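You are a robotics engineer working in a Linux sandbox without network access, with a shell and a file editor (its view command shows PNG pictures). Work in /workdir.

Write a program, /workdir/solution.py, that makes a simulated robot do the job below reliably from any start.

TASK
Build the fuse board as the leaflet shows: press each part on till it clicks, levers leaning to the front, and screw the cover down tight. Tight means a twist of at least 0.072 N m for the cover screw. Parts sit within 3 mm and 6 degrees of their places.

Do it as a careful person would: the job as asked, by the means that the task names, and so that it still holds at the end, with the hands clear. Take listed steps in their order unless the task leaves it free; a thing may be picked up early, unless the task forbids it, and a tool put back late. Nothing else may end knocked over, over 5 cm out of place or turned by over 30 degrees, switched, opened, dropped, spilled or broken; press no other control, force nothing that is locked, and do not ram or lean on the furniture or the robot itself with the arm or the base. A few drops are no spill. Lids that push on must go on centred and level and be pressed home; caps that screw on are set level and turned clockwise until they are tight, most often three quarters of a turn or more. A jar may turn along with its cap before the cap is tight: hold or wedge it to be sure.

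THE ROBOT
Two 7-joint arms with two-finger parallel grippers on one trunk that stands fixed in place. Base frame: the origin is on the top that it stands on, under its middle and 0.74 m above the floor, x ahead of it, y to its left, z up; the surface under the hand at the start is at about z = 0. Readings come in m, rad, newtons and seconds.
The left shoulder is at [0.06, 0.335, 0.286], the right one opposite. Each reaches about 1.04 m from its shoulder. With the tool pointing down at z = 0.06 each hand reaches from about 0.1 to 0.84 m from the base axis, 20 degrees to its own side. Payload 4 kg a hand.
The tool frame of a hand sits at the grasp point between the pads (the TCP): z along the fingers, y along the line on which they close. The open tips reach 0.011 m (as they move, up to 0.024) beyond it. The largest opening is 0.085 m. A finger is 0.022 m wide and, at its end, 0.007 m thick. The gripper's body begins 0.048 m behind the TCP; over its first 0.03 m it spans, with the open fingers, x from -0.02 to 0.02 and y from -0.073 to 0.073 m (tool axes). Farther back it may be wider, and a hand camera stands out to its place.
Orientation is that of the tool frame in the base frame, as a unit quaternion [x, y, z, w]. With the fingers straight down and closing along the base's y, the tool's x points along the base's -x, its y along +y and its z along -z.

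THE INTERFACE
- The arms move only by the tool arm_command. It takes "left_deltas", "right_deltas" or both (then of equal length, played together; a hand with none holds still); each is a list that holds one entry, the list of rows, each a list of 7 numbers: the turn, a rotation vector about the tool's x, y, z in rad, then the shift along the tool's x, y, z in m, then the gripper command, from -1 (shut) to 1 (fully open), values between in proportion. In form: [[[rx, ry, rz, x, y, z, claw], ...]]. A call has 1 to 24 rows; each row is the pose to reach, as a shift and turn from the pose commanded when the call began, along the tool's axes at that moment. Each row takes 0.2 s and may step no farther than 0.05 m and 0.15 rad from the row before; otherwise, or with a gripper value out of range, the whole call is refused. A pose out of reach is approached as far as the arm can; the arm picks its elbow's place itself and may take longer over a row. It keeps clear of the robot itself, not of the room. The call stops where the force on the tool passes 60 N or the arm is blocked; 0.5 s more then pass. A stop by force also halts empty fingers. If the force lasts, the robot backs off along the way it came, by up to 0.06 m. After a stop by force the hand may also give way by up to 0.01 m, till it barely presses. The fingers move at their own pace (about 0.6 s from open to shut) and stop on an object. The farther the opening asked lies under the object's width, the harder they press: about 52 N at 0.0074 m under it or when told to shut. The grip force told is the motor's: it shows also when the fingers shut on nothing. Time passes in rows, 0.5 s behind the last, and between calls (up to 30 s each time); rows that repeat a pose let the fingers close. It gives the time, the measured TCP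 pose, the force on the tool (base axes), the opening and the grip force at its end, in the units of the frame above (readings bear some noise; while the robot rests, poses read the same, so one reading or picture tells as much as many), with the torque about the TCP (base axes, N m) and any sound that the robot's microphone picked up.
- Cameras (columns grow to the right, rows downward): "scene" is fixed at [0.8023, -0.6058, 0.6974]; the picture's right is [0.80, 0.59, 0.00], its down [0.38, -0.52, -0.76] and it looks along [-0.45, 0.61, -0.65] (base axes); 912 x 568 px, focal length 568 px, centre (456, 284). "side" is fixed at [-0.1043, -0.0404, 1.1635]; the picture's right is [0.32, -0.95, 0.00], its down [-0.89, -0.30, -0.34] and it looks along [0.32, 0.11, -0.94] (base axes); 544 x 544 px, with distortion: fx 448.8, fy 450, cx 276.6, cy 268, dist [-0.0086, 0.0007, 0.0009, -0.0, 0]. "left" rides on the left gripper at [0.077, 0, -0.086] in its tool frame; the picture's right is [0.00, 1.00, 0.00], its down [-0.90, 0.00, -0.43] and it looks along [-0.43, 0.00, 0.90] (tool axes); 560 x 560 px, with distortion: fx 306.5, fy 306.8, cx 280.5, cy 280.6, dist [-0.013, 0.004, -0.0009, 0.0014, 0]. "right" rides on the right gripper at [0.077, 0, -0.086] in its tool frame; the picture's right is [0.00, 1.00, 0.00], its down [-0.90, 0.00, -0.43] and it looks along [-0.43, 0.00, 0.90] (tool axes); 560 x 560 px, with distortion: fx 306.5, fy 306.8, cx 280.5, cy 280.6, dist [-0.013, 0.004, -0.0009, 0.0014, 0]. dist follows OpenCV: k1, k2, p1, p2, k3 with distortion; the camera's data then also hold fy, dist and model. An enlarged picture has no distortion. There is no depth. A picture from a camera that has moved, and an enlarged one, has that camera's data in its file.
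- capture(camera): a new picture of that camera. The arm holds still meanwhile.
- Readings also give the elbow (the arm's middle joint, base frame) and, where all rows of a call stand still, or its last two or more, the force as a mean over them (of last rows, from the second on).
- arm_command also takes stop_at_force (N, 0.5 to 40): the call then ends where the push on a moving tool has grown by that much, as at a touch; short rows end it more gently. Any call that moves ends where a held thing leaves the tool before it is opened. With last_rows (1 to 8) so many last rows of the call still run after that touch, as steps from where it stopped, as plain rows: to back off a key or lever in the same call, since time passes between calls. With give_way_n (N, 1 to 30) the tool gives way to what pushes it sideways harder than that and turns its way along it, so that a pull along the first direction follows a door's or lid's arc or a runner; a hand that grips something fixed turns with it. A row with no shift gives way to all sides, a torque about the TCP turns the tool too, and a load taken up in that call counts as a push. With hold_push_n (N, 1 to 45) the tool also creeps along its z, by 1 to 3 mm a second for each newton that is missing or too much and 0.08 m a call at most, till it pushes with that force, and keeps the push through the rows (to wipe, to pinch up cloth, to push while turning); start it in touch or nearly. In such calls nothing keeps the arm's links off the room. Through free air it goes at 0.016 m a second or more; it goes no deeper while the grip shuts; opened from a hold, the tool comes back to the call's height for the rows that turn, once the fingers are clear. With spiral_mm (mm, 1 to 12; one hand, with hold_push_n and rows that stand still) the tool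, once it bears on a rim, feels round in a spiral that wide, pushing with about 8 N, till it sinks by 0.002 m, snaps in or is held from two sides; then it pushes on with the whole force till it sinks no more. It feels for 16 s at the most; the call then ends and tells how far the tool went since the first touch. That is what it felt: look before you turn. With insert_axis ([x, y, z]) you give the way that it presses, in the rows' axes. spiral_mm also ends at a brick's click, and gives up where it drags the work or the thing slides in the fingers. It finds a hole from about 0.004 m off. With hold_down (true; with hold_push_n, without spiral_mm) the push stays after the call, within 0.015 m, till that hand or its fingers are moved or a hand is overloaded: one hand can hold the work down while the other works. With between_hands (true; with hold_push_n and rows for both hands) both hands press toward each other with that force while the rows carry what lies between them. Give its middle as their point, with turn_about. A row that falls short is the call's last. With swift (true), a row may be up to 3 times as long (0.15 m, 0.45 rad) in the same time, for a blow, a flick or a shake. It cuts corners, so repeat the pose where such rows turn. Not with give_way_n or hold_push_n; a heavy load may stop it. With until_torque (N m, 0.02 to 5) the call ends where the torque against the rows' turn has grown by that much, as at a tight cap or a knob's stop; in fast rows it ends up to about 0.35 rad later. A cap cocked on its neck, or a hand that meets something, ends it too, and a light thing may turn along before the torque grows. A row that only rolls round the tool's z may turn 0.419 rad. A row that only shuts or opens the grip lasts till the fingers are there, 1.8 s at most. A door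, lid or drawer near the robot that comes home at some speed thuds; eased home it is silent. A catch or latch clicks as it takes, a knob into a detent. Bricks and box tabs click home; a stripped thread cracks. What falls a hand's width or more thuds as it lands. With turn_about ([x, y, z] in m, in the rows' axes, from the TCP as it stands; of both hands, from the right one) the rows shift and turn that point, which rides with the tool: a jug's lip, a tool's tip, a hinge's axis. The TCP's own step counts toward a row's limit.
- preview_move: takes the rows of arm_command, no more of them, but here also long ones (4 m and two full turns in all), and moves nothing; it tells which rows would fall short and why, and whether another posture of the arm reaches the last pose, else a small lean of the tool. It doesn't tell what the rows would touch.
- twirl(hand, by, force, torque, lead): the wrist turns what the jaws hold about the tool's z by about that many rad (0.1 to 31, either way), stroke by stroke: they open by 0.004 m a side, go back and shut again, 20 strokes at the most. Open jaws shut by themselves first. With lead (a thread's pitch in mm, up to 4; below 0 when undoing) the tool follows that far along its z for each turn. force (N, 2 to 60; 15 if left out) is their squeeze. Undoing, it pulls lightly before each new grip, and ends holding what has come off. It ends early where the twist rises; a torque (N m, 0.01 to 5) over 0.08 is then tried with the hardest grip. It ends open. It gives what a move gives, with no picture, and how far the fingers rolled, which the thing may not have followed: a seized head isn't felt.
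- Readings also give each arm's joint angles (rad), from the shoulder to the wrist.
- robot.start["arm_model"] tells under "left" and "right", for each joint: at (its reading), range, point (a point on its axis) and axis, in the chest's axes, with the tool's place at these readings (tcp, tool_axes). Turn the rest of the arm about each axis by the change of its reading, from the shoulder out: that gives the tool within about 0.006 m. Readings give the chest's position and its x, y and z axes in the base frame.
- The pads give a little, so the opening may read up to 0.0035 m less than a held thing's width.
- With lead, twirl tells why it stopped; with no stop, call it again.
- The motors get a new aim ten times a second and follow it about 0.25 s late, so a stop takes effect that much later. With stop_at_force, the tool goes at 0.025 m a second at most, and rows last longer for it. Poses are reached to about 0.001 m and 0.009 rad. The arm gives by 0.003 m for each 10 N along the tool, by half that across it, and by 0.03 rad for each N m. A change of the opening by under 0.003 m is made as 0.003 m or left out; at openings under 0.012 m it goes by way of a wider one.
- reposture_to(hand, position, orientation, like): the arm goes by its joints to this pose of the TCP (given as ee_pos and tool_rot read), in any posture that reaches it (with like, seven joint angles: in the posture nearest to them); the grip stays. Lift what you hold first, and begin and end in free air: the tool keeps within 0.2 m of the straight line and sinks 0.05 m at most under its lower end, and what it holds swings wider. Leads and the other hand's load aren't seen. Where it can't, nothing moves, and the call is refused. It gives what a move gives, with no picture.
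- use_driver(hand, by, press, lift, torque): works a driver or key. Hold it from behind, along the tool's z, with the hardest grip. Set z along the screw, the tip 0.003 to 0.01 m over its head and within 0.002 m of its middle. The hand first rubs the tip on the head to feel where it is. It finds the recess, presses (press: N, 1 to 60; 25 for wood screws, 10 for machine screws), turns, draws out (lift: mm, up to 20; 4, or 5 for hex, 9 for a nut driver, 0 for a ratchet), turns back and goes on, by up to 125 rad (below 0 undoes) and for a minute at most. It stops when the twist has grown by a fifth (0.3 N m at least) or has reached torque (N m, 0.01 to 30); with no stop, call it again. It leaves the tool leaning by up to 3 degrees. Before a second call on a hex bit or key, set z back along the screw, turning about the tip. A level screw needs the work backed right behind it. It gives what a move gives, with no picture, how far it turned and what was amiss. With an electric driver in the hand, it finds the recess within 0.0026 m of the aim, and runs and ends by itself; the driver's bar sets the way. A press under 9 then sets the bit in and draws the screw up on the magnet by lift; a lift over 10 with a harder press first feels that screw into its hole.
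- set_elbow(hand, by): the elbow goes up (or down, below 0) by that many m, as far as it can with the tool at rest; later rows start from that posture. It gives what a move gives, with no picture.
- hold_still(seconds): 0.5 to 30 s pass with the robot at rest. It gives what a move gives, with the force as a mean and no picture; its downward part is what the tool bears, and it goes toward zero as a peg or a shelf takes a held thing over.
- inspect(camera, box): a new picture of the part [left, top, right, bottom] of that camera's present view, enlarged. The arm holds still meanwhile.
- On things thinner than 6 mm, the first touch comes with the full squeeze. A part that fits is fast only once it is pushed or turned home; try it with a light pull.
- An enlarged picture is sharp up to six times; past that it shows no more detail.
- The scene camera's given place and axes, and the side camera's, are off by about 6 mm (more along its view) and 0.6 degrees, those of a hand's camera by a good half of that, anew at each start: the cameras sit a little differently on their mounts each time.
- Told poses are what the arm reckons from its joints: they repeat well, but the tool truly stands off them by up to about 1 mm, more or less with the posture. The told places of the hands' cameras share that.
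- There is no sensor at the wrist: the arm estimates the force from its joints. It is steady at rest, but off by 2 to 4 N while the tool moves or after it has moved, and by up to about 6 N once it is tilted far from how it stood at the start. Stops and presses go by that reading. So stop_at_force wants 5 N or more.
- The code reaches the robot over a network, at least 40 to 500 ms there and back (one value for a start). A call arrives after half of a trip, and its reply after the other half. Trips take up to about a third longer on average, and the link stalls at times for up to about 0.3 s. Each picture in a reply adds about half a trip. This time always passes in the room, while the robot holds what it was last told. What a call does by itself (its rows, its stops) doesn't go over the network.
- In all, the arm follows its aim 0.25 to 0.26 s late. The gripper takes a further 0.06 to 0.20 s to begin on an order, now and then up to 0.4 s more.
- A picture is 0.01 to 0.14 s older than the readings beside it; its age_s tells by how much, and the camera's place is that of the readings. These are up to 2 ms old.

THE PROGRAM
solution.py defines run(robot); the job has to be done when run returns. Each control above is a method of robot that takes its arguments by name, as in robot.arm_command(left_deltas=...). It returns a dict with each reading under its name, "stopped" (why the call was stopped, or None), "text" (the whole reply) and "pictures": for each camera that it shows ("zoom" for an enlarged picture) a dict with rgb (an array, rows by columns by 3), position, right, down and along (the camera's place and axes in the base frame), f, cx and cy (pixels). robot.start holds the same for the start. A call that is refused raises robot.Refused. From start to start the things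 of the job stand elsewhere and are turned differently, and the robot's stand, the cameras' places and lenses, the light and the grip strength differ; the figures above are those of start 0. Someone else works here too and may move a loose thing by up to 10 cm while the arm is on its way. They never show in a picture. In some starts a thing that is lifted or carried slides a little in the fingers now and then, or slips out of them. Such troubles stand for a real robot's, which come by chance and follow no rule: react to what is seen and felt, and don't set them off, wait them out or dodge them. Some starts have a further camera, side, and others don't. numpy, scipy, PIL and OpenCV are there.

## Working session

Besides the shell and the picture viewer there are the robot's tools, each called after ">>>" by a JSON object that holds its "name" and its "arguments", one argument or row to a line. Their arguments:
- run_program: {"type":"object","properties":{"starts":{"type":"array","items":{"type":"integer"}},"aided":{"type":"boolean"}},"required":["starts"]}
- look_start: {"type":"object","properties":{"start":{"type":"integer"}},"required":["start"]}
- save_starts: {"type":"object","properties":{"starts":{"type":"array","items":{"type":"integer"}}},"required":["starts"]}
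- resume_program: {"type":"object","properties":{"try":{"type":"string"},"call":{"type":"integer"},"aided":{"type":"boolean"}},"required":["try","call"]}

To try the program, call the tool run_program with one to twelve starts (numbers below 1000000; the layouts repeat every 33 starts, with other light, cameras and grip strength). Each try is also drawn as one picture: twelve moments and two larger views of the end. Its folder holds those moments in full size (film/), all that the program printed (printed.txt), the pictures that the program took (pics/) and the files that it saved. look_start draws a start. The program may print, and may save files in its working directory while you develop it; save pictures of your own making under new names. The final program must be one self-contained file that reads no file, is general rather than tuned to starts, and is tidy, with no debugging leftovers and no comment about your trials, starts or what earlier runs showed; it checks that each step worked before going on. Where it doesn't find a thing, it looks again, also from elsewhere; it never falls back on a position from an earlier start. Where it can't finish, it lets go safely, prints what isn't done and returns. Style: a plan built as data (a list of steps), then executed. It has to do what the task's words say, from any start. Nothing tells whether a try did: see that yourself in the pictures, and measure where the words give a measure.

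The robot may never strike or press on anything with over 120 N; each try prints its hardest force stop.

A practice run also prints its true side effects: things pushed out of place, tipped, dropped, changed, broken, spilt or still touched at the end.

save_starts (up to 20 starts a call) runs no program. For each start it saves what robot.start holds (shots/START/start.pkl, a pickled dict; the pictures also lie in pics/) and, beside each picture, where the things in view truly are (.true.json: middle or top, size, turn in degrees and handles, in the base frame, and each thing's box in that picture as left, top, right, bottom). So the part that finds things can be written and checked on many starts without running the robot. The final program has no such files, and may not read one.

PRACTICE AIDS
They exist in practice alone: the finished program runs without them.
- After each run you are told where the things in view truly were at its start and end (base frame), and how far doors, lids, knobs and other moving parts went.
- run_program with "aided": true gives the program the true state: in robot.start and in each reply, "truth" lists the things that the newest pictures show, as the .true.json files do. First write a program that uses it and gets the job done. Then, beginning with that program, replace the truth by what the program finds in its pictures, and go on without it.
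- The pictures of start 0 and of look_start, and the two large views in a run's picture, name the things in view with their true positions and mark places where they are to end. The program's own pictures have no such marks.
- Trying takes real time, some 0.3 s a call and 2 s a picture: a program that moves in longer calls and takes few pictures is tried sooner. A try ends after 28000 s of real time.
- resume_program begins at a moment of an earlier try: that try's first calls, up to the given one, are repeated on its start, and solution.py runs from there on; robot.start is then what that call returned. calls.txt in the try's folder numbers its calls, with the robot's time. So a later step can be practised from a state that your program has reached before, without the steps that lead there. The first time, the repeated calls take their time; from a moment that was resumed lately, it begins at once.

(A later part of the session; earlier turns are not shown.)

>>> {"name": "run_program", "arguments": {
  "starts": [1,2,7,10,16,4],
  "aided": true
}}

```text
start 1: the program ran to its end; ended at 723 s after 272 calls; force stops 0; side effects: none; picture: runs/054_start1/film.png
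truly, at the start (base frame, m): fuse board cover middle [0.362, 0.391, 0.025], turned -90.0 degrees; blank module middle [0.341, -0.151, 0.036], turned -87.0 degrees; green breaker middle [0.128, -0.168, 0.041], turned -99.0 degrees; yellow breaker middle [0.283, -0.331, 0.041], turned -109.0 degrees; grey breaker middle [0.125, -0.235, 0.041], turned -99.0 degrees; blue breaker middle [0.2, -0.111, 0.041], turned -71.0 degrees; purple breaker middle [0.229, -0.208, 0.041], turned -120.0 degrees; earth leakage trip middle [0.219, -0.421, 0.018], turned -146.0 degrees; surge module middle [0.372, -0.282, 0.037], turned -86.0 degrees; main isolator middle [0.455, -0.198, 0.018], turned -32.0 degrees; busbar middle [0.098, 0.208, 0.01], turned 40.0 degrees; green terminal bar middle [0.607, -0.187, 0.008], turned -53.0 degrees; blue terminal bar middle [0.141, 0.013, 0.008], turned 5.0 degrees; cover screw middle [0.225, 0.342, 0.016], turned -90.0 degrees; cover screw middle [0.225, 0.298, 0.016], turned -90.0 degrees; leaflet middle [0.65, 0.093, 0.133], turned -91.0 degrees
truly, at the end (base frame, m): fuse board cover middle [0.316, 0.085, 0.065], turned -90.0 degrees; blank module middle [0.341, -0.151, 0.036], turned -87.0 degrees; green breaker middle [0.128, -0.168, 0.041], turned -99.0 degrees; yellow breaker middle [0.283, -0.331, 0.041], turned -109.0 degrees; grey breaker middle [0.125, -0.235, 0.041], turned -99.0 degrees; blue breaker middle [0.2, -0.111, 0.041], turned -71.0 degrees; purple breaker middle [0.229, -0.208, 0.041], turned -120.0 degrees; earth leakage trip middle [0.219, -0.421, 0.018], turned -146.0 degrees; surge module middle [0.372, -0.282, 0.037], turned -86.0 degrees; main isolator middle [0.455, -0.198, 0.018], turned -32.0 degrees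; busbar middle [0.098, 0.208, 0.01], turned 40.0 degrees; green terminal bar middle [0.607, -0.187, 0.008], turned -53.0 degrees; blue terminal bar middle [0.141, 0.013, 0.008], turned 5.0 degrees; cover screw middle [0.436, 0.323, 0.003], turned 85.0 degrees; cover screw middle [0.243, 0.262, 0.01], turned 151.0 degrees; green screwdriver middle [0.505, 0.018, 0.015], turned -94.0 degrees

start 2: the program ran to its end; ended at 745 s after 313 calls; force stops 0; side effects: none; picture: runs/054_start2/film.png
truly, at the start (base frame, m): fuse board cover middle [0.412, 0.334, 0.025], turned -92.0 degrees; blank module middle [0.375, -0.196, 0.036], turned -75.0 degrees; green breaker middle [0.233, -0.275, 0.041], turned -100.0 degrees; yellow breaker middle [0.198, -0.434, 0.041], turned -94.0 degrees; grey breaker middle [0.213, -0.375, 0.041], turned -101.0 degrees; blue breaker middle [0.242, -0.199, 0.041], turned -108.0 degrees; purple breaker middle [0.188, -0.325, 0.041], turned -103.0 degrees; earth leakage trip middle [0.279, -0.537, 0.018], turned -151.0 degrees; surge module middle [0.348, -0.389, 0.037], turned -57.0 degrees; main isolator middle [0.089, -0.132, 0.018], turned -78.0 degrees; busbar middle [0.107, 0.158, 0.01], turned 146.0 degrees; green terminal bar middle [0.644, -0.378, 0.008], turned 103.0 degrees; blue terminal bar middle [0.542, -0.357, 0.008], turned -10.0 degrees; leaflet middle [0.654, -0.06, 0.133], turned -92.0 degrees; green screwdriver middle [0.49, -0.024, 0.015], turned -101.0 degrees
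truly, at the end (base frame, m): 
STUCK the first screw can't be found

start 7: the program ran to its end; ended at 791 s after 324 calls; force stops 0; side effects: none; picture: runs/054_start7/film.png
truly, at the start (base frame, m): fuse board cover middle [0.405, 0.391, 0.025], turned -87.0 degrees; blank module middle [0.311, -0.21, 0.036], turned -95.0 degrees; green breaker middle [0.212, -0.167, 0.041], turned -96.0 degrees; yellow breaker middle [0.218, -0.368, 0.041], turned -112.0 degrees; grey breaker middle [0.333, -0.336, 0.041], turned -82.0 degrees; blue breaker middle [0.359, -0.123, 0.041], turned -60.0 degrees; purple breaker middle [0.25, -0.272, 0.041], turned -88.0 degrees; earth leakage trip middle [0.088, -0.168, 0.018], turned -7.0 degrees; surge module middle [0.464, -0.32, 0.037], turned -104.0 degrees; main isolator middle [0.466, -0.212, 0.018], turned 153.0 degrees; busbar middle [0.136, 0.513, 0.01], turned 64.0 degrees; green terminal bar middle [0.358, -0.273, 0.008], turned 9.0 degrees; blue terminal bar middle [0.479, -0.112, 0.008], turned -178.0 degrees; cover screw middle [0.225, 0.342, 0.016], turned -90.0 degrees; cover screw middle [0.225, 0.298, 0.016], turned -90.0 degrees; leaflet middle [0.631, 0.147, 0.133], turned -89.0 degrees
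truly, at the end (base frame, m): fuse board cover middle [0.315, 0.085, 0.065], turned -90.0 degrees; blank module middle [0.311, -0.21, 0.036], turned -95.0 degrees; green breaker middle [0.212, -0.167, 0.041], turned -96.0 degrees; yellow breaker middle [0.218, -0.368, 0.041], turned -112.0 degrees; grey breaker middle [0.333, -0.336, 0.041], turned -82.0 degrees; blue breaker middle [0.359, -0.123, 0.041], turned -60.0 degrees; purple breaker middle [0.25, -0.272, 0.041], turned -88.0 degrees; earth leakage trip middle [0.088, -0.168, 0.018], turned -7.0 degrees; surge module middle [0.464, -0.32, 0.037], turned -104.0 degrees; main isolator middle [0.466, -0.212, 0.018], turned 153.0 degrees; busbar middle [0.136, 0.513, 0.01], turned 64.0 degrees; green terminal bar middle [0.358, -0.273, 0.008], turned 9.0 degrees; blue terminal bar middle [0.479, -0.112, 0.008], turned -178.0 degrees; cover screw middle [0.315, 0.208, 0.074], turned -101.0 degrees; cover screw middle [0.331, 0.22, 0.079], turned -46.0 degrees
STUCK the second screw can't be found

start 10: the program ran to its end; ended at 755 s after 301 calls; force stops 0; side effects: none; picture: runs/054_start10/film.png
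truly, at the start (base frame, m): fuse board cover middle [0.359, 0.484, 0.025], turned -93.0 degrees; blank module middle [0.294, -0.18, 0.036], turned -70.0 degrees; green breaker middle [0.133, -0.107, 0.041], turned -88.0 degrees; yellow breaker middle [0.083, -0.174, 0.041], turned -128.0 degrees; grey breaker middle [0.229, -0.263, 0.041], turned -86.0 degrees; blue breaker middle [0.238, -0.082, 0.041], turned -54.0 degrees; purple breaker middle [0.189, -0.158, 0.041], turned -104.0 degrees; earth leakage trip middle [0.193, -0.382, 0.018], turned -92.0 degrees; surge module middle [0.323, -0.301, 0.037], turned -91.0 degrees; main isolator middle [0.41, -0.139, 0.018], turned 150.0 degrees; busbar middle [0.029, 0.446, 0.01], turned -78.0 degrees; green terminal bar middle [0.478, -0.246, 0.008], turned 130.0 degrees; blue terminal bar middle [0.398, -0.044, 0.008], turned -165.0 degrees; cover screw middle [0.175, 0.392, 0.016], turned -90.0 degrees; cover screw middle [0.175, 0.348, 0.016], turned -90.0 degrees; leaflet middle [0.607, 0.121, 0.133], turned -91.0 degrees
truly, at the end (base frame, m): fuse board cover middle [0.266, 0.135, 0.065], turned -90.0 degrees; blank module middle [0.294, -0.18, 0.036], turned -70.0 degrees; green breaker middle [0.133, -0.107, 0.041], turned -88.0 degrees; yellow breaker middle [0.083, -0.174, 0.041], turned -128.0 degrees; grey breaker middle [0.229, -0.263, 0.041], turned -86.0 degrees; blue breaker middle [0.238, -0.082, 0.041], turned -54.0 degrees; purple breaker middle [0.189, -0.158, 0.041], turned -104.0 degrees; earth leakage trip middle [0.193, -0.382, 0.018], turned -92.0 degrees; surge module middle [0.323, -0.301, 0.037], turned -91.0 degrees; main isolator middle [0.41, -0.139, 0.018], turned 150.0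 degrees; busbar middle [0.029, 0.446, 0.01], turned -78.0 degrees; green terminal bar middle [0.478, -0.246, 0.008], turned 130.0 degrees; blue terminal bar middle [0.398, -0.044, 0.008], turned -165.0 degrees; cover screw middle [0.175, 0.392, 0.016], turned -90.0 degrees; cover screw middle [0.265, 0.258, 0.074], turned -116.0 degrees
STUCK the first screw can't be found

start 16: the program ran to its end; ended at 1009 s after 520 calls; force stops 0; side effects: cu earth is still touched; picture: runs/054_start16/film.png
truly, at the start (base frame, m): fuse board cover middle [0.902, -0.116, 0.025], turned 180.0 degrees; blank module middle [0.285, 0.055, 0.036], turned -179.0 degrees; green breaker middle [0.328, 0.1, 0.041], turned -173.0 degrees; yellow breaker middle [0.126, 0.016, 0.041], turned -178.0 degrees; grey breaker middle [0.183, 0.038, 0.041], turned 154.0 degrees; blue breaker middle [0.38, 0.045, 0.041], turned -178.0 degrees; purple breaker middle [0.242, 0.093, 0.041], turned -175.0 degrees; earth leakage trip middle [0.426, 0.04, 0.041], turned 1.0 degrees; surge module middle [0.154, -0.097, 0.037], turned -172.0 degrees; main isolator middle [0.437, 0.216, 0.018], turned -11.0 degrees; busbar middle [0.972, 0.027, 0.01], turned -1.0 degrees; green terminal bar middle [0.376, -0.132, 0.008], turned 6.0 degrees; blue terminal bar middle [0.237, -0.147, 0.008], turned 72.0 degrees; cover screw middle [0.842, 0.074, 0.016], turned -180.0 degrees; cover screw middle [0.798, 0.074, 0.016], turned -180.0 degrees; leaflet middle [0.572, -0.343, 0.133], turned 179.0 degrees
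truly, at the end (base frame, m): fuse board cover middle [0.225, -0.217, 0.034], turned 97.0 degrees; blank module middle [0.285, 0.055, 0.036], turned -179.0 degrees; green breaker middle [0.328, 0.1, 0.041], turned -173.0 degrees; yellow breaker middle [0.126, 0.016, 0.041], turned -178.0 degrees; grey breaker middle [0.183, 0.038, 0.041], turned 154.0 degrees; blue breaker middle [0.38, 0.045, 0.041], turned -178.0 degrees; purple breaker middle [0.242, 0.093, 0.041], turned -175.0 degrees; earth leakage trip middle [0.423, 0.041, 0.041], turned 1.0 degrees; surge module middle [0.141, -0.096, 0.009], turned 13.0 degrees; main isolator middle [0.437, 0.216, 0.018], turned -11.0 degrees; busbar middle [0.972, 0.027, 0.01], turned -1.0 degrees; green terminal bar middle [0.396, -0.119, 0.067], turned -90.0 degrees; blue terminal bar middle [0.237, -0.147, 0.008], turned 72.0 degrees; green screwdriver middle [0.624, -0.185, 0.015], turned 173.0 degrees; leaflet middle [0.572, -0.343, 0.133], turned 179.0 degrees
CRASH

start 4: the program ran to its end; ended at 554 s after 222 calls; force stops 0; side effects: none; picture: runs/054_start4/film.png
truly, at the start (base frame, m): fuse board cover middle [0.394, 0.519, 0.025], turned -83.0 degrees; blank module middle [0.457, 0.025, 0.036], turned -74.0 degrees; green breaker middle [0.128, -0.06, 0.041], turned -110.0 degrees; yellow breaker middle [0.141, -0.256, 0.041], turned -100.0 degrees; grey breaker middle [0.281, -0.232, 0.041], turned -107.0 degrees; blue breaker middle [0.251, -0.06, 0.041], turned -76.0 degrees; purple breaker middle [0.157, -0.144, 0.041], turned -91.0 degrees; earth leakage trip middle [0.013, -0.152, 0.018], turned 71.0 degrees; surge module middle [0.349, -0.182, 0.037], turned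 -84.0 degrees; main isolator middle [0.364, -0.035, 0.018], turned -157.0 degrees; busbar middle [0.12, 0.44, 0.01], turned 68.0 degrees; green terminal bar middle [0.419, -0.258, 0.008], turned 169.0 degrees; blue terminal bar middle [0.561, -0.143, 0.008], turned 59.0 degrees; green screwdriver middle [0.466, 0.236, 0.015], turned -95.0 degrees; leaflet middle [0.629, 0.134, 0.133], turned -91.0 degrees
truly, at the end (base frame, m): fuse board cover middle [0.315, 0.184, 0.065], turned -90.0 degrees; blank module middle [0.457, 0.025, 0.036], turned -74.0 degrees; green breaker middle [0.128, -0.06, 0.041], turned -110.0 degrees; yellow breaker middle [0.141, -0.256, 0.041], turned -100.0 degrees; grey breaker middle [0.281, -0.232, 0.041], turned -107.0 degrees; blue breaker middle [0.251, -0.06, 0.041], turned -76.0 degrees; purple breaker middle [0.157, -0.144, 0.041], turned -91.0 degrees; earth leakage trip middle [0.013, -0.152, 0.018], turned 71.0 degrees; surge module middle [0.349, -0.182, 0.037], turned -84.0 degrees; main isolator middle [0.364, -0.035, 0.018], turned -157.0 degrees; busbar middle [0.12, 0.44, 0.01], turned 68.0 degrees; green terminal bar middle [0.419, -0.258, 0.008], turned 169.0 degrees; blue terminal bar middle [0.561, -0.143, 0.008], turned 59.0 degrees; cover screw middle [0.315, 0.062, 0.074], turned 122.0 degrees; green screwdriver middle [0.466, 0.236, 0.015], turned -95.0 degrees; leaflet middle [0.629, 0.134, 0.133], turned -91.0 degrees
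```

```bash
cd /workdir; for r in 1 2 7 10 4; do echo "=== $r"; awk '/STEP 14/{p=1} p' runs/054_start$r/trace.txt | grep -v "look \|mv [0-9]* \|reposture" | cut -c1-150 | uniq -f3 -c | head -48; done
```

```text
=== 1
      1 [87 212s] ## STEP 14 set a screw in the left hole
      1 [92 231s]   approach 1.1s ('right', 9, 0.0, 0)
      1 [94 231s]   sight first screw 0.85
      1 [100 243s] ##   INJECTED drop of first screw
      1 [106 251s]   find 1.8s first screw:0.72@[242.  263.7  10. ]
      1 [107 251s]   find 0.4s first screw:0.72@[242.4 263.6  10. ]
      1 [108 262s]   approach 1.0s ('right', 9, 0.0, 0)
      1 [109 262s]   find 0.9s first screw:0.48@[242.9 266.9  10. ]
      1 [110 262s]   find 0.4s first screw:0.33@[243.3 258.2   3.6]
      1 [112 267s]   find 1.9s first screw:0.46@[242.5 261.8  10. ]
      1 [113 267s]   find 0.4s first screw:0.72@[243.  262.3  10. ]
      1 [113 267s] ##   the first screw is not as it was
      1 [116 281s]   approach 0.8s ('right', 9, 0.0, 0)
      1 [117 281s]   find 0.9s first screw:0.37@[243.2 259.3   3.6]
      1 [118 281s]   find 0.5s first screw:0.39@[242.8 263.8  10. ]
      1 [120 286s]   find 1.8s first screw:0.56@[243.4 262.5  10. ]
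      1 [121 286s]   find 0.4s first screw:0.71@[243.3 262.3  10. ]
      1 [121 286s] ##   the first screw is not as it was
      1 [124 299s]   approach 0.8s ('right', 9, 0.0, 0)
      1 [125 299s]   find 0.9s first screw:0.42@[243.4 260.5   3.6]
      1 [126 299s]   find 0.4s first screw:NONE
      1 [128 305s]   find 1.8s first screw:NONE
      1 [130 310s]   centre [2.  2.3 0. ] 0.26
      1 [132 313s]   centre [1.9 0.3 0. ] 0.25
      1 [136 321s]   centre [-1.9  2.2  0. ] 0.24
      1 [143 338s]   centre [ 1.6 -0.1  0. ] 0.59
      1 [143 338s] ##   the first screw is not as it was
      1 [145 340s] ## STEP 15 set a screw in the right hole
      1 [150 364s]   approach 2.5s ('right', 9, 0.0, 0)
      1 [152 364s]   sight second screw 0.82
      1 [158 375s] ##   INJECTED drop of second screw
      1 [164 384s]   find 2.2s second screw:0.68@[234.2 329.3  18.6]
      1 [165 384s]   find 0.5s second screw:0.51@[234.1 329.7  18.6]
      1 [166 418s]   approach 27.7s ('right', 9, 1.25, 18)
      1 [167 418s]   find 1.0s second screw:0.63@[233.9 329.2  18.6]
      1 [168 418s]   find 0.4s second screw:0.55@[234.1 328.8  18.6]
      1 [181 445s]   find 0.7s second screw:0.59@[429.7 301.7   3.6]
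      1 [182 445s]   find 0.4s second screw:0.62@[429.2 301.2   3.6]
      1 [183 477s]   approach 33.8s ('right', 9, 1.25, 18)
      1 [184 477s]   find 0.7s second screw:0.57@[429.6 302.1   3.6]
      1 [185 477s]   find 0.4s second screw:0.61@[429.3 301.5   3.6]
      1 [199 502s]   find 0.8s second screw:0.51@[429.7 299.6   3.6]
      1 [200 502s]   find 0.4s second screw:0.60@[429.7 298.8   3.6]
      1 [201 535s]   approach 36.4s ('right', 9, 1.25, 18)
      1 [202 535s]   find 0.8s second screw:0.47@[429.5 299.5   3.6]
      1 [203 535s]   find 0.4s second screw:0.62@[429.7 298.9   3.6]
      1 [217 562s]   find 0.7s second screw:0.52@[425.4 301.7   3.6]
      1 [218 562s]   find 0.4s second screw:0.70@[425.8 301.    3.6]
=== 2
      1 [88 205s] ## STEP 14 set a screw in the left hole
      1 [92 223s]   approach 1.6s ('right', 9, 0.0, 0)
      1 [94 223s]   sight first screw 0.90
      1 [100 233s] ##   INJECTED drop of first screw
      1 [110 253s]   find 1.9s first screw:NONE
      1 [115 266s]   centre [1.7 0.2 0. ] 0.25
      1 [117 269s]   centre [1.4 2.3 0. ] 0.27
      1 [120 273s]   centre [-0.1 -0.4  0. ] 0.25
      1 [123 278s]   find 2.1s first screw:NONE
      1 [129 294s]   find 1.8s first screw:NONE
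      1 [134 308s]   find 1.8s first screw:0.58@[227.3 227.7  18.6]
      1 [135 308s]   find 0.4s first screw:0.40@[227.4 227.7  18.6]
      1 [138 316s]   find 1.8s first screw:0.43@[225.2 231.4  18.6]
      1 [139 316s]   find 0.4s first screw:NONE
      1 [145 332s]   find 1.8s first screw:NONE
      1 [151 347s]   find 1.5s first screw:NONE
      1 [157 362s]   find 1.9s first screw:NONE
      1 [163 378s]   find 1.6s first screw:NONE
      1 [163 378s]   route 1.1s NONE
      2 [168 392s]   find 1.5s first screw:NONE
      1 [179 419s]   find 2.1s first screw:NONE
      2 [181 424s]   find 1.9s first screw:NONE
      1 [186 436s]   find 1.5s first screw:NONE
      1 [190 446s]   find 1.0s first screw:NONE
      1 [193 454s]   find 1.9s first screw:NONE
      1 [196 460s]   find 1.5s first screw:NONE
      1 [198 464s]   find 1.9s first screw:NONE
      2 [202 475s]   find 1.3s first screw:NONE
      1 [209 493s]   find 1.1s first screw:NONE
      1 [212 500s]   find 1.6s first screw:NONE
      1 [216 509s]   find 1.4s first screw:NONE
      2 [221 520s]   find 1.5s first screw:NONE
      1 [230 542s]   find 1.9s first screw:NONE
      1 [232 547s]   find 1.6s first screw:NONE
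      1 [234 551s]   find 1.5s first screw:NONE
      2 [238 560s]   find 2.2s first screw:NONE
      3 [248 585s]   find 1.9s first screw:NONE
      1 [263 625s]   find 1.1s first screw:NONE
      1 [269 639s]   find 2.1s first screw:0.57@[232.7 229.7  18.6]
      1 [270 639s]   find 0.2s first screw:0.35@[231.4 229.3  18.6]
      2 [274 652s]   find 1.0s first screw:NONE
      1 [284 674s]   find 1.6s first screw:NONE
      1 [289 686s]   find 1.5s first screw:NONE
      2 [293 695s]   find 1.7s first screw:NONE
      1 [302 719s]   find 1.5s first screw:NONE
      1 [307 731s]   find 1.0s first screw:NONE
      1 [311 739s]   find 1.5s first screw:NONE
      1 [311 739s] ## STUCK the first screw can't be found
=== 7
      1 [84 207s] ## STEP 14 set a screw in the left hole
      1 [87 222s]   approach 1.1s ('right', 9, 0.0, 0)
      1 [89 222s]   sight first screw 0.83
      1 [97 236s] ##   INJECTED drop of first screw
      1 [105 253s]   find 1.7s first screw:0.33@[331.7 219.8  80.6]
      1 [106 253s]   find 0.5s first screw:0.47@[332.  219.8  80.6]
      1 [111 278s]   approach 2.3s ('right', 9, 0.09, 15)
      1 [113 278s]   sight second screw 0.88
      1 [121 291s] ##   INJECTED drop of second screw
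      1 [129 305s]   find 1.6s second screw:NONE
      1 [135 319s]   centre [1.8 2.4 0. ] 0.25
      1 [137 322s]   centre [-0.4  0.5  0. ] 0.23
      1 [143 334s]   centre [1.2 1.  0. ] 0.26
      1 [147 343s]   find 1.8s second screw:NONE
      1 [152 356s]   find 2.0s second screw:NONE
      1 [157 369s]   find 1.9s second screw:NONE
      1 [160 377s]   find 0.9s first screw:NONE
      1 [160 377s]   find 1.5s second screw:NONE
      1 [166 392s]   find 1.9s second screw:NONE
      1 [170 403s]   find 1.5s second screw:NONE
      1 [173 409s]   find 1.7s second screw:NONE
      1 [178 421s]   find 2.1s second screw:NONE
      2 [184 435s]   find 1.7s second screw:NONE
      1 [196 465s]   find 1.9s second screw:NONE
      2 [199 472s]   find 1.7s second screw:NONE
      1 [210 500s]   find 1.4s second screw:NONE
      2 [213 507s]   find 1.1s second screw:NONE
      1 [219 520s]   find 1.7s second screw:NONE
      1 [224 535s]   find 1.6s second screw:NONE
      1 [228 549s]   find 1.1s second screw:NONE
      2 [230 552s]   find 1.2s second screw:NONE
      1 [239 574s]   find 2.0s second screw:NONE
      1 [241 578s]   find 1.9s second screw:NONE
      1 [244 587s]   find 1.2s second screw:NONE
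      1 [246 591s]   find 1.4s second screw:NONE
      1 [251 604s]   find 1.6s second screw:NONE
      2 [255 615s]   find 1.2s second screw:NONE
      1 [262 634s]   find 1.0s first screw:NONE
      1 [262 634s]   find 1.8s second screw:NONE
      1 [264 640s]   find 0.8s first screw:NONE
      1 [264 640s]   find 1.9s second screw:NONE
      1 [267 649s]   find 0.8s first screw:NONE
      1 [267 649s]   find 1.8s second screw:NONE
      1 [270 656s]   find 0.8s first screw:NONE
      1 [270 656s]   find 1.6s second screw:NONE
      1 [274 666s]   find 1.7s second screw:NONE
      1 [277 675s]   find 1.4s second screw:NONE
      1 [280 681s]   find 1.7s second screw:NONE
=== 10
      1 [87 212s] ## STEP 14 set a screw in the left hole
      1 [91 231s]   approach 0.9s ('right', 9, 0.09, 15)
      1 [93 231s]   sight first screw 0.83
      1 [101 244s] ##   INJECTED drop of first screw
      1 [110 261s]   find 1.8s first screw:NONE
      1 [115 273s]   centre [-0.8 -1.   0. ] 0.15
      1 [121 285s]   centre [1.5 0.7 0. ] 0.32
      1 [127 299s]   centre [-2.4 -0.9  0. ] 0.29
      1 [132 311s]   find 1.8s first screw:NONE
      2 [137 324s]   find 1.7s first screw:NONE
      1 [144 341s]   find 1.6s first screw:NONE
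      1 [150 356s]   find 1.8s first screw:NONE
      1 [154 366s]   find 2.1s first screw:NONE
      1 [160 380s]   find 2.0s first screw:NONE
      1 [166 395s]   find 1.9s first screw:NONE
      1 [169 404s]   find 1.8s first screw:NONE
      2 [174 418s]   find 1.6s first screw:NONE
      1 [181 436s]   find 1.8s first screw:NONE
      1 [185 446s]   find 1.1s first screw:NONE
      1 [192 462s]   find 2.0s first screw:NONE
      1 [198 478s]   find 1.1s first screw:NONE
      1 [201 485s]   find 1.8s first screw:NONE
      1 [205 498s]   find 1.0s first screw:NONE
      1 [211 514s]   find 1.2s first screw:NONE
      1 [215 528s]   find 1.0s first screw:NONE
      1 [218 536s]   find 1.7s first screw:NONE
      1 [221 542s]   find 1.5s first screw:NONE
      1 [223 546s]   find 1.8s first screw:NONE
      2 [230 566s]   find 1.4s first screw:NONE
      1 [240 591s]   find 2.0s first screw:NONE
      1 [242 596s]   find 1.9s first screw:NONE
      1 [244 601s]   find 1.4s first screw:NONE
      2 [249 615s]   find 1.8s first screw:NONE
      1 [255 630s]   find 2.1s first screw:NONE
      1 [261 647s]   find 1.8s first screw:NONE
      1 [268 669s]   find 1.4s first screw:NONE
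      1 [273 682s]   find 1.5s first screw:NONE
      1 [276 690s]   find 1.9s first screw:NONE
      2 [279 699s]   find 1.6s first screw:NONE
      1 [284 710s]   find 1.0s first screw:NONE
      1 [290 724s]   find 1.9s first screw:NONE
      1 [295 738s]   find 1.1s first screw:NONE
      1 [299 747s]   find 2.0s first screw:NONE
      1 [299 747s] ## STUCK the first screw can't be found
      1 [301 755s] ## cpu 165 wall 966 mem 390
=== 4
      1 [78 205s] ## STEP 14 set a screw in the left hole
      1 [84 230s]   approach 1.0s ('right', 9, 0.09, 15)
      1 [86 230s]   sight first screw 0.72
      1 [93 243s] ##   INJECTED drop of first screw
      1 [102 260s]   find 1.9s first screw:0.65@[284.4 428.5  10. ]
      1 [103 260s]   find 0.3s first screw:0.53@[284.8 428.2  10. ]
      1 [105 274s]   approach 0.1s ('left', 9, 0.09, 15)
      1 [106 274s]   find 1.0s first screw:0.64@[284.5 428.7  10. ]
      1 [107 274s]   find 0.4s first screw:0.60@[284.8 429.   10. ]
      1 [107 274s] ##   the first screw is not as it was
      1 [110 286s]   approach 0.1s ('left', 9, 0.09, 15)
      1 [111 286s]   find 1.1s first screw:0.49@[284.5 429.1  10. ]
      1 [112 286s]   find 0.4s first screw:0.71@[285. 429.  10.]
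      1 [112 286s] ##   the first screw is not as it was
      1 [115 299s]   approach 0.1s ('left', 9, 0.09, 15)
      1 [116 299s]   find 0.8s first screw:0.61@[284.1 428.4  10. ]
      1 [117 299s]   find 0.4s first screw:0.59@[284.3 428.8  10. ]
      1 [117 299s] ##   the first screw is not as it was
      1 [120 312s]   approach 0.1s ('left', 9, 0.09, 15)
      1 [121 312s]   find 0.9s first screw:0.50@[283.6 429.2   3.6]
      1 [122 312s]   find 0.4s first screw:0.69@[285.6 429.   10. ]
      1 [122 312s] ##   the first screw is not as it was
      1 [126 328s]   approach 0.1s ('left', 9, 0.09, 15)
      1 [127 328s]   find 1.0s first screw:0.63@[286. 429.  10.]
      1 [128 328s]   find 0.4s first screw:0.62@[285.9 428.7  10. ]
      1 [128 328s] ##   the first screw is not as it was
      1 [131 339s]   approach 0.1s ('left', 9, 0.09, 15)
      1 [132 339s]   find 1.0s first screw:0.69@[286.3 427.9  10. ]
      1 [133 339s]   find 0.4s first screw:0.66@[285.6 428.6  10. ]
      1 [133 339s] ##   the first screw is not as it was
      1 [136 352s]   approach 0.1s ('left', 9, 0.09, 15)
      1 [137 352s]   find 1.0s first screw:0.59@[286.3 428.8  10. ]
      1 [138 352s]   find 0.4s first screw:0.60@[286.  428.3  10. ]
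      1 [138 352s] ##   the first screw is not as it was
      1 [145 376s]   approach 0.2s ('right', 9, 0.09, 15)
      1 [146 376s]   find 0.9s first screw:0.47@[284.5 429.5  10. ]
      1 [147 376s]   find 0.4s first screw:0.63@[284.5 428.6  10. ]
      1 [147 376s] ##   the first screw is not as it was
      1 [154 401s]   approach 0.3s ('left', 9, 0.09, 15)
      1 [155 401s]   find 0.9s first screw:0.59@[284.5 427.8  10. ]
      1 [156 401s]   find 0.4s first screw:0.64@[284.2 428.2  10. ]
      1 [165 416s]   centre [ 1.8 -2.   0. ] 0.95
      1 [170 425s]   centre [0.4 0.9 0. ] 0.67
      1 [170 425s] ## STEP 15 set a screw in the right hole
      1 [172 439s]   approach 0.8s ('left', 9, 0.09, 15)
      1 [174 439s]   sight second screw 0.91
      1 [181 451s] ##   INJECTED drop of second screw
      1 [186 460s]   find 1.9s second screw:0.69@[188.7 511.9  10. ]
```

```bash
cd /workdir && grep -v "look \|mv [0-9]* \|reposture" runs/054_start16/trace.txt | cut -c1-170 | sed -n 8,90p
```

```text
[21 38s]   find 0.4s box:0.74@[583.  -15.9  37. ]
[39 69s]   cal [584.7 -15.7] [-1.2 -1.9 -2.2  0.1  1.2  0.8] [ 3.8  0.5  2.8 -0.6  1.2  1.6]
[41 102s]   find 0.4s leaflet:0.64@[ 605.3 -323.3  132.5]
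[41 102s]   find 0.9s cover:0.82@[ 903.  -118.3   25. ]
[41 102s]   find 22.6s screwdriver:0.53@[ 623.5 -184.9   11.5] isolator:0.59@[437.6 215.5  17.8] earth leakage trip:0.72@[425.2  40.2  41. ] purple breaker:0.69@[242.   9
[41 102s] ## STEP 13 put on the cover
[43 136s]   approach 1.3s ('right', 56, 2.44, 60)
[44 136s]   find 0.2s cover:0.81@[ 901.8 -116.3   25. ]
[49 145s]   in hand 0.1s cover support 0.87 [ 0.8  0.1 -1.2] [-0.2 -0.6  0.1]
[55 156s]   in hand 0.1s cover support 0.88 [ 0.8  0.2 -1.2] [-0.2 -0.6  0.1]
[66 178s]   in hand 0.1s cover support 0.81 [-0.4 -0.1  0. ] [-0.  -0.2 -0. ]
[66 178s]   route 1.2s NONE
[66 178s]   route 1.1s NONE
[66 178s]   route 1.1s NONE
[66 178s]   route 1.1s NONE
[66 178s]   route 1.2s NONE
[66 178s]   route 1.3s NONE
[66 178s]   helper None
[67 178s]   in hand 0.1s cover support 0.81 [-0.4 -0.1  0. ] [-0.  -0.2 -0. ]
[67 178s]   gauge 0.82 [-0.4 -0.5 63.8] [0.3 0.4 0.1] anch [ 0.4 -0.1 -0.1] true [-0.3 -0.7 64. ]
[70 190s]   in hand 0.1s cover support 0.82 [-0.3 -0.1  0. ] [-0.1  0.2 -0. ]
[70 190s]   gauge 0.82 [ 1.3 -0.1 37.8] [-0.5 -1.5 -0.1] anch [-0.  -0.2 -0.4] true [ 0.7  0.3 38. ]
[72 192s]   in hand 0.1s cover support 0.79 [-0.5 -0.1  0.1] [-0.2  1.5 -0. ]
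[72 192s]   gauge 0.80 [ 0.5  0.1 38.8] [ 0.2 -1.3 -0.1] anch [-0.1 -0.  -0.2] true [-0.3  0.3 39. ]
[78 197s]   in hand 0.1s cover support 0.83 [-0.5 -0.   0. ] [-0.3  3.  -0. ]
[78 197s]   gauge 0.83 [ 1.2  0.6 38.7] [ 0.  -1.4 -0.2] anch [-0.1 -0.1 -0.1] true [ 0.7  0.3 39. ]
[81 204s] ## touched 21.6
[82 206s] ##   the cover met something 22 mm above its place
[86 210s]   in hand 7.2s cover support 0.80 [-1.4 -0.   2.4] [-0.5 -4.3 -0.2]
[89 227s]   helper ('right', array([-0.2, -0.6, -0.7]))
[90 227s]   in hand 0.1s cover support 0.80 [-1.4 -0.   2.5] [-0.5 -4.4 -0.2]
[91 227s]   gauge 0.78 [ 6.2 -0.1 66.2] [-0.1 -8.  -0. ] anch [ 0.2  0.1 -0.2] [0.2 0.2 0.3] true [ 2.7 -0.7 66. ]
[98 234s]   in hand 0.1s cover support 0.85 [-3.6 -0.1  1.9] [-0.5 -4.1 -0.1]
[99 234s]   gauge 0.71 [ 1.6 -0.3 39.9] [-0.4 -1.2  0.1] anch [ 0.1  0.3 -0.3] [0.9 0.1 0.9] true [ 0.7 -0.7 40. ]
[103 239s]   in hand 0.1s cover support 0.85 [-3.5 -0.1  1.9] [-0.2 -2.  -0.2]
[104 239s]   gauge 0.71 [ 1.  -0.2 38.7] [ 0.1 -1.7 -0. ] anch [ 0.2 -0.1 -0.1] [0.6 0.  0.7] true [-0.3 -0.7 39. ]
[106 242s]   in hand 0.1s cover support 0.88 [-3.4 -0.1  1.9] [-0.1 -0.6 -0.2]
[107 242s]   gauge 0.67 [ 1.6  0.2 38.6] [ 0.2 -1.8 -0. ] anch [-0.1  0.2 -0.3] [0.5 0.  0.6] true [ 0.7  0.3 39. ]
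[112 250s] ## touched 29.7
[113 251s] ##   the cover met something 30 mm above its place
[119 261s]   in hand 0.6s cover support 0.88 [-3.1 -0.1  1.1] [-0.1  3.5 -0. ]
[122 273s]   helper ('right', array([-0.3, -0.6, -0.8]))
[123 273s]   in hand 0.1s cover support 0.90 [-3.2 -0.1  1.1] [-0.1  3.5 -0. ]
[124 273s]   gauge 0.83 [ 2.9  0.6 61.8] [ 0.3 -3.7  0.1] anch [ 0.2  0.2 -0.1] [-0.   0.2  0.6] true [ 0.7  0.3 63. ]
[131 281s]   in hand 0.1s cover support 0.90 [-3.1 -0.1  1.1] [-0.1  3.6 -0.1]
[132 281s]   gauge 0.80 [ 0.6 -0.7 39.8] [ 0.1 -0.6  0.1] anch [ 0.2 -0.  -0.1] [-0.5  0.3  0.8] true [-0.3 -0.7 40. ]
[134 284s]   in hand 0.1s cover support 0.89 [-3.1 -0.1  0.9] [-0.1  4.5 -0.1]
[135 284s]   gauge 0.83 [ 1.3  0.1 37.3] [-0.1 -1.8 -0.3] anch [-0.1  0.2 -0.1] [-0.4  0.1  0.9] true [-0.3 -0.7 37. ]
[137 286s]   in hand 0.1s cover support 0.88 [-3.  -0.1  0.7] [-0.1  5.9 -0.1]
[138 286s]   gauge 0.80 [ 1.2 -0.4 38.5] [ 0.1 -1.1 -0.1] anch [ 0.1 -0.1  0. ] [-0.4  0.1  0.7] true [ 0.7 -0.7 39. ]
[143 295s] ## touched 21.8
[144 296s] ##   the cover met something 22 mm above its place
[150 305s]   in hand 7.7s cover support 0.89 [-6.5 -0.1 -0.7] [-0.1 -2.5 -0.1]
[152 322s]   helper ('right', array([ 0.1, -0.6, -0.8]))
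[153 322s]   in hand 0.1s cover support 0.89 [-6.4 -0.1 -0.7] [-0.1 -2.6 -0.1]
[154 322s]   gauge 0.81 [ 4.   0.  63.6] [ 0.2 -6.6  0.1] anch [-0.   0.3 -0.2] [-0.4  0.2  0.3] true [ 0.7 -0.7 64. ]
[159 328s]   in hand 0.1s cover support 0.89 [-6.4 -0.1 -0.7] [-0.1 -2.5 -0.1]
[160 328s]   gauge 0.83 [ 1.3 -0.3 38.7] [-0.1 -1.4  0.1] anch [-0.2  0.2  0. ] [-0.5  0.1  0.2] true [ 0.7 -0.7 39. ]
[162 332s]   in hand 0.7s cover support 0.88 [-6.2 -0.1 -1.2] [-0.1  0.2 -0.1]
[163 332s]   gauge 0.71 [ 0.5 -0.1 37.9] [-0.4 -1.5  0. ] anch [-0.3  0.2  0. ] [-0.7  0.1  0.4] true [-0.3 -0.7 38. ]
[165 335s]   in hand 0.1s cover support 0.88 [-6.2 -0.1 -1.1] [-0.   0.2 -0.1]
[166 335s]   gauge 0.77 [ 0.2 -0.3 37.2] [0.1 0.  0. ] anch [-0.1 -0.1  0.1] [-0.8  0.2  0.3] true [-0.3 -0.7 38. ]
[167 342s] ## touched 14.9
[168 343s] ##   the cover met something 15 mm above its place
[174 354s]   in hand 0.7s cover support 0.88 [-8.3 -0.1 -4.2] [-0.1 -9.3 -0.1]
[174 354s]   route 2.6s NONE
[176 364s]   route 1.4s NONE
[176 364s]   route 1.3s NONE
[176 364s]   route 1.3s NONE
[176 364s]   route 1.3s NONE
[176 364s]   route 1.4s NONE
[188 402s]   find 0.4s surge module:0.42@[ 275.3 -197.1   41. ]
[188 402s]   find 0.1s cover:NONE
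[190 408s]   find 0.5s surge module:0.64@[ 192.  -196.1   41. ]
[190 408s]   find 0.1s cover:0.58@[ 224.7 -215.9   25. ]
[192 410s]   find 0.3s cover:0.48@[ 224.4 -216.5   25. ]
[192 410s]   approach 0.4s None
[192 410s]   approach 0.1s None
[192 410s]   approach 0.0s None
[192 410s]   approach 0.0s None
[192 410s]   approach 0.0s None
[192 410s]   approach 0.2s None
[194 417s]   approach 0.3s ('right', 25, 0.0, 0)
```

```bash
cd /workdir && grep -v "look " runs/054_start16/trace.txt | awk '/^\[43 /{p=1} /^\[120 /{p=0} p' | cut -c1-190; grep -h "touched\|## seat" runs/052_*/trace.txt | grep "##" | cut -c1-120 | head -30
```

```text
[43 136s]   r mv 5  [ 876.4 -109.5  116.8] F [ 1.  -1.3  1.7] op 74.5 g 0.0
[43 136s]   approach 1.3s ('right', 56, 2.44, 60)
[44 136s]   find 0.2s cover:0.81@[ 901.8 -116.3   25. ]
[45 137s]   r mv 1  [ 875.3 -105.2  117. ] F [ 1.1 -1.9  1.6] op 74.5 g 0.1
[46 141s]   r mv 15 {'stop_at_force': 9} [ 874.5 -105.9   57.8] F [ 1.9 -1.6  1.1] op 74.5 g 0.0
[47 143s]   r mv 2  [ 874.4 -105.8   57.5] F [ 1.6 -2.5  0.9] op 55.6 g 50.6
[48 145s]   r mv 5  [ 873.7 -106.1  117.2] F [ 0.3 -1.9 -4.2] op 55.6 g 50.4
[49 145s]   in hand 0.1s cover support 0.87 [ 0.8  0.1 -1.2] [-0.2 -0.6  0.1]
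[50 149s]   r mv 13  [515.6  58.5 263.2] F [-0.9 -0.5 -4. ] op 55.6 g 50.1 q [-0.   0.6 -1.   1.5  0.6  0.8  0.1]
[51 150s]   r mv 5  [373.9 123.7 294.8] F [-1.  -0.1 -5.7] op 55.6 g 50.1
[52 154s]   l mv 12  [425.9 256.7 363.5] F [1.3 0.3 0.6] op 74.5 g 0.1 q [-0.4  0.2 -0.3  1.6 -0.4  1.5 -1.2]
[53 155s]   l mv 4  [376.2 209.1 321.8] F [-0.2 -0.2  1.7] op 74.5 g 0.0
[54 156s]   r mv 1  [374.4 123.3 294.8] F [-0.9  0.  -5.4] op 55.6 g 50.1
[55 156s]   in hand 0.1s cover support 0.88 [ 0.8  0.2 -1.2] [-0.2 -0.6  0.1]
[57 157s]   l mv 1  [377.8 209.8 321.7] F [ 0.1 -0.2  1.3] op 74.5 g 0.1
[58 162s]   l mv 19 {'stop_at_force': 9} [369.4 160.  265.2] F [-1.1 -0.4  1.3] op 74.5 g 0.0
[59 164s]   l mv 2  [370.  160.1 265.3] F [-0.5  0.2  1.9] op 55.6 g 50.4
[60 165s]   r mv 2  [374.5 123.7 294.7] F [-0.5 -0.1 -0.8] op 74.0 g 0.1
[61 166s]   r mv 5  [383.8  98.7 366. ] F [-0.9  0.6 -0.3] op 74.0 g 0.1
[62 170s]   r mv 14  [ 647.1 -118.9  648.9] F [ 0.8 -1.1  0.4] op 74.0 g 0.0 q [ 0.   0.2 -0.7  1.1  0.8  0.9 -0.4]
[63 173s]   r mv 10  [ 621.8 -447.8  533.4] F [ 0.9 -1.3  0.9] op 74.0 g 0.1 q [-0.6  0.3 -0.7  1.   0.3  1.3 -0.2]
[64 176s]   l mv 12  [571.5  17.6 174.5] F [ 0.1 -1.  -1. ] op 55.6 g 50.7 q [ 0.3  0.9 -0.3  1.   0.2  1.3 -0.8]
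[65 178s]   l mv 3  [604.2  -4.9 162.5] F [-0.4 -1.7 -0.6] op 55.6 g 50.7
[66 178s]   in hand 0.1s cover support 0.81 [-0.4 -0.1  0. ] [-0.  -0.2 -0. ]
[66 178s]   route 1.2s NONE
[66 178s]   route 1.1s NONE
[66 178s]   route 1.1s NONE
[66 178s]   route 1.1s NONE
[66 178s]   route 1.2s NONE
[66 178s]   route 1.3s NONE
[66 178s]   helper None
[67 178s]   in hand 0.1s cover support 0.81 [-0.4 -0.1  0. ] [-0.  -0.2 -0. ]
[67 178s]   gauge 0.82 [-0.4 -0.5 63.8] [0.3 0.4 0.1] anch [ 0.4 -0.1 -0.1] true [-0.3 -0.7 64. ]
[68 187s]   l mv 1  [604.2  -5.6 160.7] F [-1.2 -0.3  0. ] op 55.6 g 51.0
[69 190s]   l mv 7 {'stop_at_force': 9} [604.2  -6.3 136.8] F [2.6 1.3 0.1] op 55.6 g 50.9
[70 190s]   in hand 0.1s cover support 0.82 [-0.3 -0.1  0. ] [-0.1  0.2 -0. ]
[70 190s]   gauge 0.82 [ 1.3 -0.1 37.8] [-0.5 -1.5 -0.1] anch [-0.  -0.2 -0.4] true [ 0.7  0.3 38. ]
[71 192s]   l mv 1  [604.2  -5.6 137.6] F [-2.   0.1  0.7] op 55.6 g 50.7
[72 192s]   in hand 0.1s cover support 0.79 [-0.5 -0.1  0.1] [-0.2  1.5 -0. ]
[72 192s]   gauge 0.80 [ 0.5  0.1 38.8] [ 0.2 -1.3 -0.1] anch [-0.1 -0.  -0.2] true [-0.3  0.3 39. ]
[73 194s]   l mv 1  [603.8  -6.1 137.3] F [-2.   0.6  0.1] op 55.6 g 50.4
[74 195s]   l mv 1  [603.2  -5.3 137.9] F [-1.5  0.4  0.8] op 55.6 g 51.0
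[75 196s]   l mv 1  [603.   -5.3 137. ] F [-1.1  0.2  1.1] op 55.6 g 51.0
[76 196s]   l mv 1  [604.   -5.7 136.8] F [-1.3  0.3  0.4] op 55.6 g 50.9
[77 197s]   l mv 1  [603.   -6.3 137.3] F [-1.  -0.4  0. ] op 55.6 g 51.0
[78 197s]   in hand 0.1s cover support 0.83 [-0.5 -0.   0. ] [-0.3  3.  -0. ]
[78 197s]   gauge 0.83 [ 1.2  0.6 38.7] [ 0.  -1.4 -0.2] anch [-0.1 -0.1 -0.1] true [ 0.7  0.3 39. ]
[79 199s]   l mv 1  [603.6  -6.  138.2] F [ 1.1 -0.8 -0.6] op 55.6 g 50.6
[80 200s]   l mv 1  [602.5  -5.4 136.1] F [ 0.7 -1.3  0.7] op 55.6 g 50.5
[81 204s]   l mv 24 {'stop_at_force': 9} [606.5  -5.3 120.6] F [ 0.6 -0.9  0.8] op 55.6 g 50.7 stopped in row 15 (left hand): the force on the tool changed by as much as was asked; the comma
[81 204s] ## touched 21.6
[82 206s]   l mv 3  [605.9  -5.4 163. ] F [-0.9 -0.7 -0.8] op 55.6 g 50.5
[82 206s] ##   the cover met something 22 mm above its place
[83 207s]   l mv 2  [605.9  -5.4 163. ] F [-0.9 -0.6 -0.8] op 55.6 g 50.7
[84 208s]   r mv 2  [ 622.  -447.4  533.4] F [ 1.  -1.3  1.1] op 85.3 g 0.2
[85 210s]   l mv 2  [602.8  -5.5 161.6] F [ 0.2 -0.4  0.1] op 55.6 g 50.4
[86 210s]   in hand 7.2s cover support 0.80 [-1.4 -0.   2.4] [-0.5 -4.3 -0.2]
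[87 221s]   r mv 11  [438.  -86.8 368.3] F [0.4 1.2 0.9] op 85.3 g 0.1 q [-0.1  0.4 -0.9  1.3  0.2  1.4 -0.5]
[88 224s]   r mv 15  [404.1 -36.3 243.8] F [-2.5  0.5 -1. ] op 85.3 g 0.1 q [-0.1  0.5 -0.6  1.7 -0.4  1.1 -1.3]
[89 227s]   r mv 9  [ 550.  -109.1  237.5] F [-1.6 -1.   0.2] op 85.3 g 0.1 q [-0.3  0.5 -0.5  1.8 -0.8  0.7 -1.7]
[89 227s]   helper ('right', array([-0.2, -0.6, -0.7]))
[90 227s]   in hand 0.1s cover support 0.80 [-1.4 -0.   2.5] [-0.5 -4.4 -0.2]
[91 227s]   gauge 0.78 [ 6.2 -0.1 66.2] [-0.1 -8.  -0. ] anch [ 0.2  0.1 -0.2] [0.2 0.2 0.3] true [ 2.7 -0.7 66. ]
[92 229s]   l mv 2  [600.5  -5.1 160.1] F [-1.4 -0.5  0.2] op 55.6 g 50.5
[93 230s]   l mv 1  [601.8  -5.6 159.8] F [-0.3 -1.1  0.2] op 55.6 g 50.7
[94 231s]   l mv 1  [600.7  -4.8 161.2] F [ 0.5 -1.   0. ] op 55.6 g 50.6
[95 231s]   l mv 1  [601.3  -6.2 158.6] F [-0.9  0.1  0.3] op 55.6 g 50.9
[96 232s]   l mv 1  [601.4  -4.6 161. ] F [-1.9  0.5 -1. ] op 55.6 g 50.7
[97 234s]   l mv 7 {'stop_at_force': 9} [600.8  -5.2 137.8] F [ 1.  -0.5 -0.2] op 55.6 g 51.0
[98 234s]   in hand 0.1s cover support 0.85 [-3.6 -0.1  1.9] [-0.5 -4.1 -0.1]
[99 234s]   gauge 0.71 [ 1.6 -0.3 39.9] [-0.4 -1.2  0.1] anch [ 0.1  0.3 -0.3] [0.9 0.1 0.9] true [ 0.7 -0.7 40. ]
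[100 237s]   l mv 1  [600.5  -5.7 134.5] F [-1.1  0.5 -1.5] op 55.6 g 50.8
[101 238s]   l mv 1  [602.2  -5.2 135.9] F [-2.  -0.1 -0.4] op 55.6 g 51.4
[102 239s]   l mv 1  [601.2  -5.3 136. ] F [-2.3 -0.7 -0.3] op 55.6 g 51.0
[103 239s]   in hand 0.1s cover support 0.85 [-3.5 -0.1  1.9] [-0.2 -2.  -0.2]
[104 239s]   gauge 0.71 [ 1.  -0.2 38.7] [ 0.1 -1.7 -0. ] anch [ 0.2 -0.1 -0.1] [0.6 0.  0.7] true [-0.3 -0.7 39. ]
[105 242s]   l mv 1  [600.3  -5.3 135.9] F [-2.  -1.1  0.1] op 55.6 g 51.1
[106 242s]   in hand 0.1s cover support 0.88 [-3.4 -0.1  1.9] [-0.1 -0.6 -0.2]
[107 242s]   gauge 0.67 [ 1.6  0.2 38.6] [ 0.2 -1.8 -0. ] anch [-0.1  0.2 -0.3] [0.5 0.  0.6] true [ 0.7  0.3 39. ]
[108 244s]   l mv 1  [600.2  -5.7 135.4] F [-1.2 -1.5 -0.1] op 55.6 g 51.0
[109 246s]   l mv 1  [599.4  -4.8 136.6] F [-1.7 -1.1 -0.4] op 55.6 g 50.7
[110 247s]   l mv 1  [600.1  -6.  136. ] F [-1.7  0.8  0.4] op 55.6 g 50.9
[111 247s]   l mv 1  [600.2  -5.2 135.6] F [-1.2  0.  -0.2] op 55.6 g 50.8
[112 250s]   l mv 24 {'stop_at_force': 9} [601.4  -4.7 127.6] F [ 2.2 -1.3  0.8] op 55.6 g 51.2 stopped in row 8 (left hand): the force on the tool changed by as much as was asked; the comma
[112 250s] ## touched 29.7
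[113 251s]   l mv 3  [599.9  -4.5 162.5] F [-0.4  0.1 -1. ] op 55.6 g 50.7
[113 251s] ##   the cover met something 30 mm above its place
[114 252s]   l mv 2  [599.9  -4.5 162.2] F [-0.5  0.  -1. ] op 55.6 g 50.8
[115 253s]   r mv 2  [ 549.6 -108.6  237.3] F [-1.5 -1.   0.1] op 85.3 g 0.0
[116 258s]   r mv 15  [ 593.9 -316.7  452.6] F [0.  0.4 0.8] op 84.8 g 0.1 q [-0.3  0.4 -0.4  1.   0.1  1.5 -1. ]
[117 260s]   r mv 8  [ 621.9 -447.6  537. ] F [ 1.  -1.6  0.6] op 85.3 g 0.0 q [-0.5  0.3 -0.4  1.   0.2  1.3 -0.1]
[118 261s]   l mv 2  [599.6  -5.5 159.7] F [-0.7  0.6  0.4] op 55.6 g 50.7
[119 261s]   in hand 0.6s cover support 0.88 [-3.1 -0.1  1.1] [-0.1  3.5 -0. ]
[613 1034s] ## touched -0.9
[617 1037s] ## seat [0. 0. 0.] [0. 0. 0.] true [-0.1 -0.7  0. ]
[787 1419s] ## touched -0.9
[791 1422s] ## seat [0. 0. 0.] [0. 0. 0.] true [ 0.8 -0.2  0. ]
[620 1202s] ## touched -0.8
[624 1205s] ## seat [0. 0. 0.] [0. 0. 0.] true [-0.1 -0.9  0. ]
[677 1240s] ## touched -0.1
[681 1243s] ## seat [0. 0. 0.] [0. 0. 0.] true [-0.1  0.6  0. ]
[762 1258s] ## touched -0.2
[766 1261s] ## seat [0. 0. 0.] [0. 0. 0.] true [0.1 1.6 0. ]
[675 1268s] ## touched -0.7
[679 1271s] ## seat [0. 0. 0.] [0. 0. 0.] true [ 0.8 -0.8  0. ]
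[673 1158s] ## touched -0.3
[677 1160s] ## seat [0. 0. 0.] [0. 0. 0.] true [-0.7  0.4  0. ]
[712 1159s] ## touched 0.4
[717 1162s] ## seat [0. 0. 0.] [0. 0. 0.] true [-0.1  0.7  0. ]
[644 1120s] ## touched -1.7
[650 1125s] ## seat [0. 0. 0.] [0. 0. 0.] true [-0.1  1.2  0. ]
[733 1492s] ## touched -0.6
[737 1496s] ## seat [0. 0. 0.] [0. 0. 0.] true [0.3 0.8 0. ]
```

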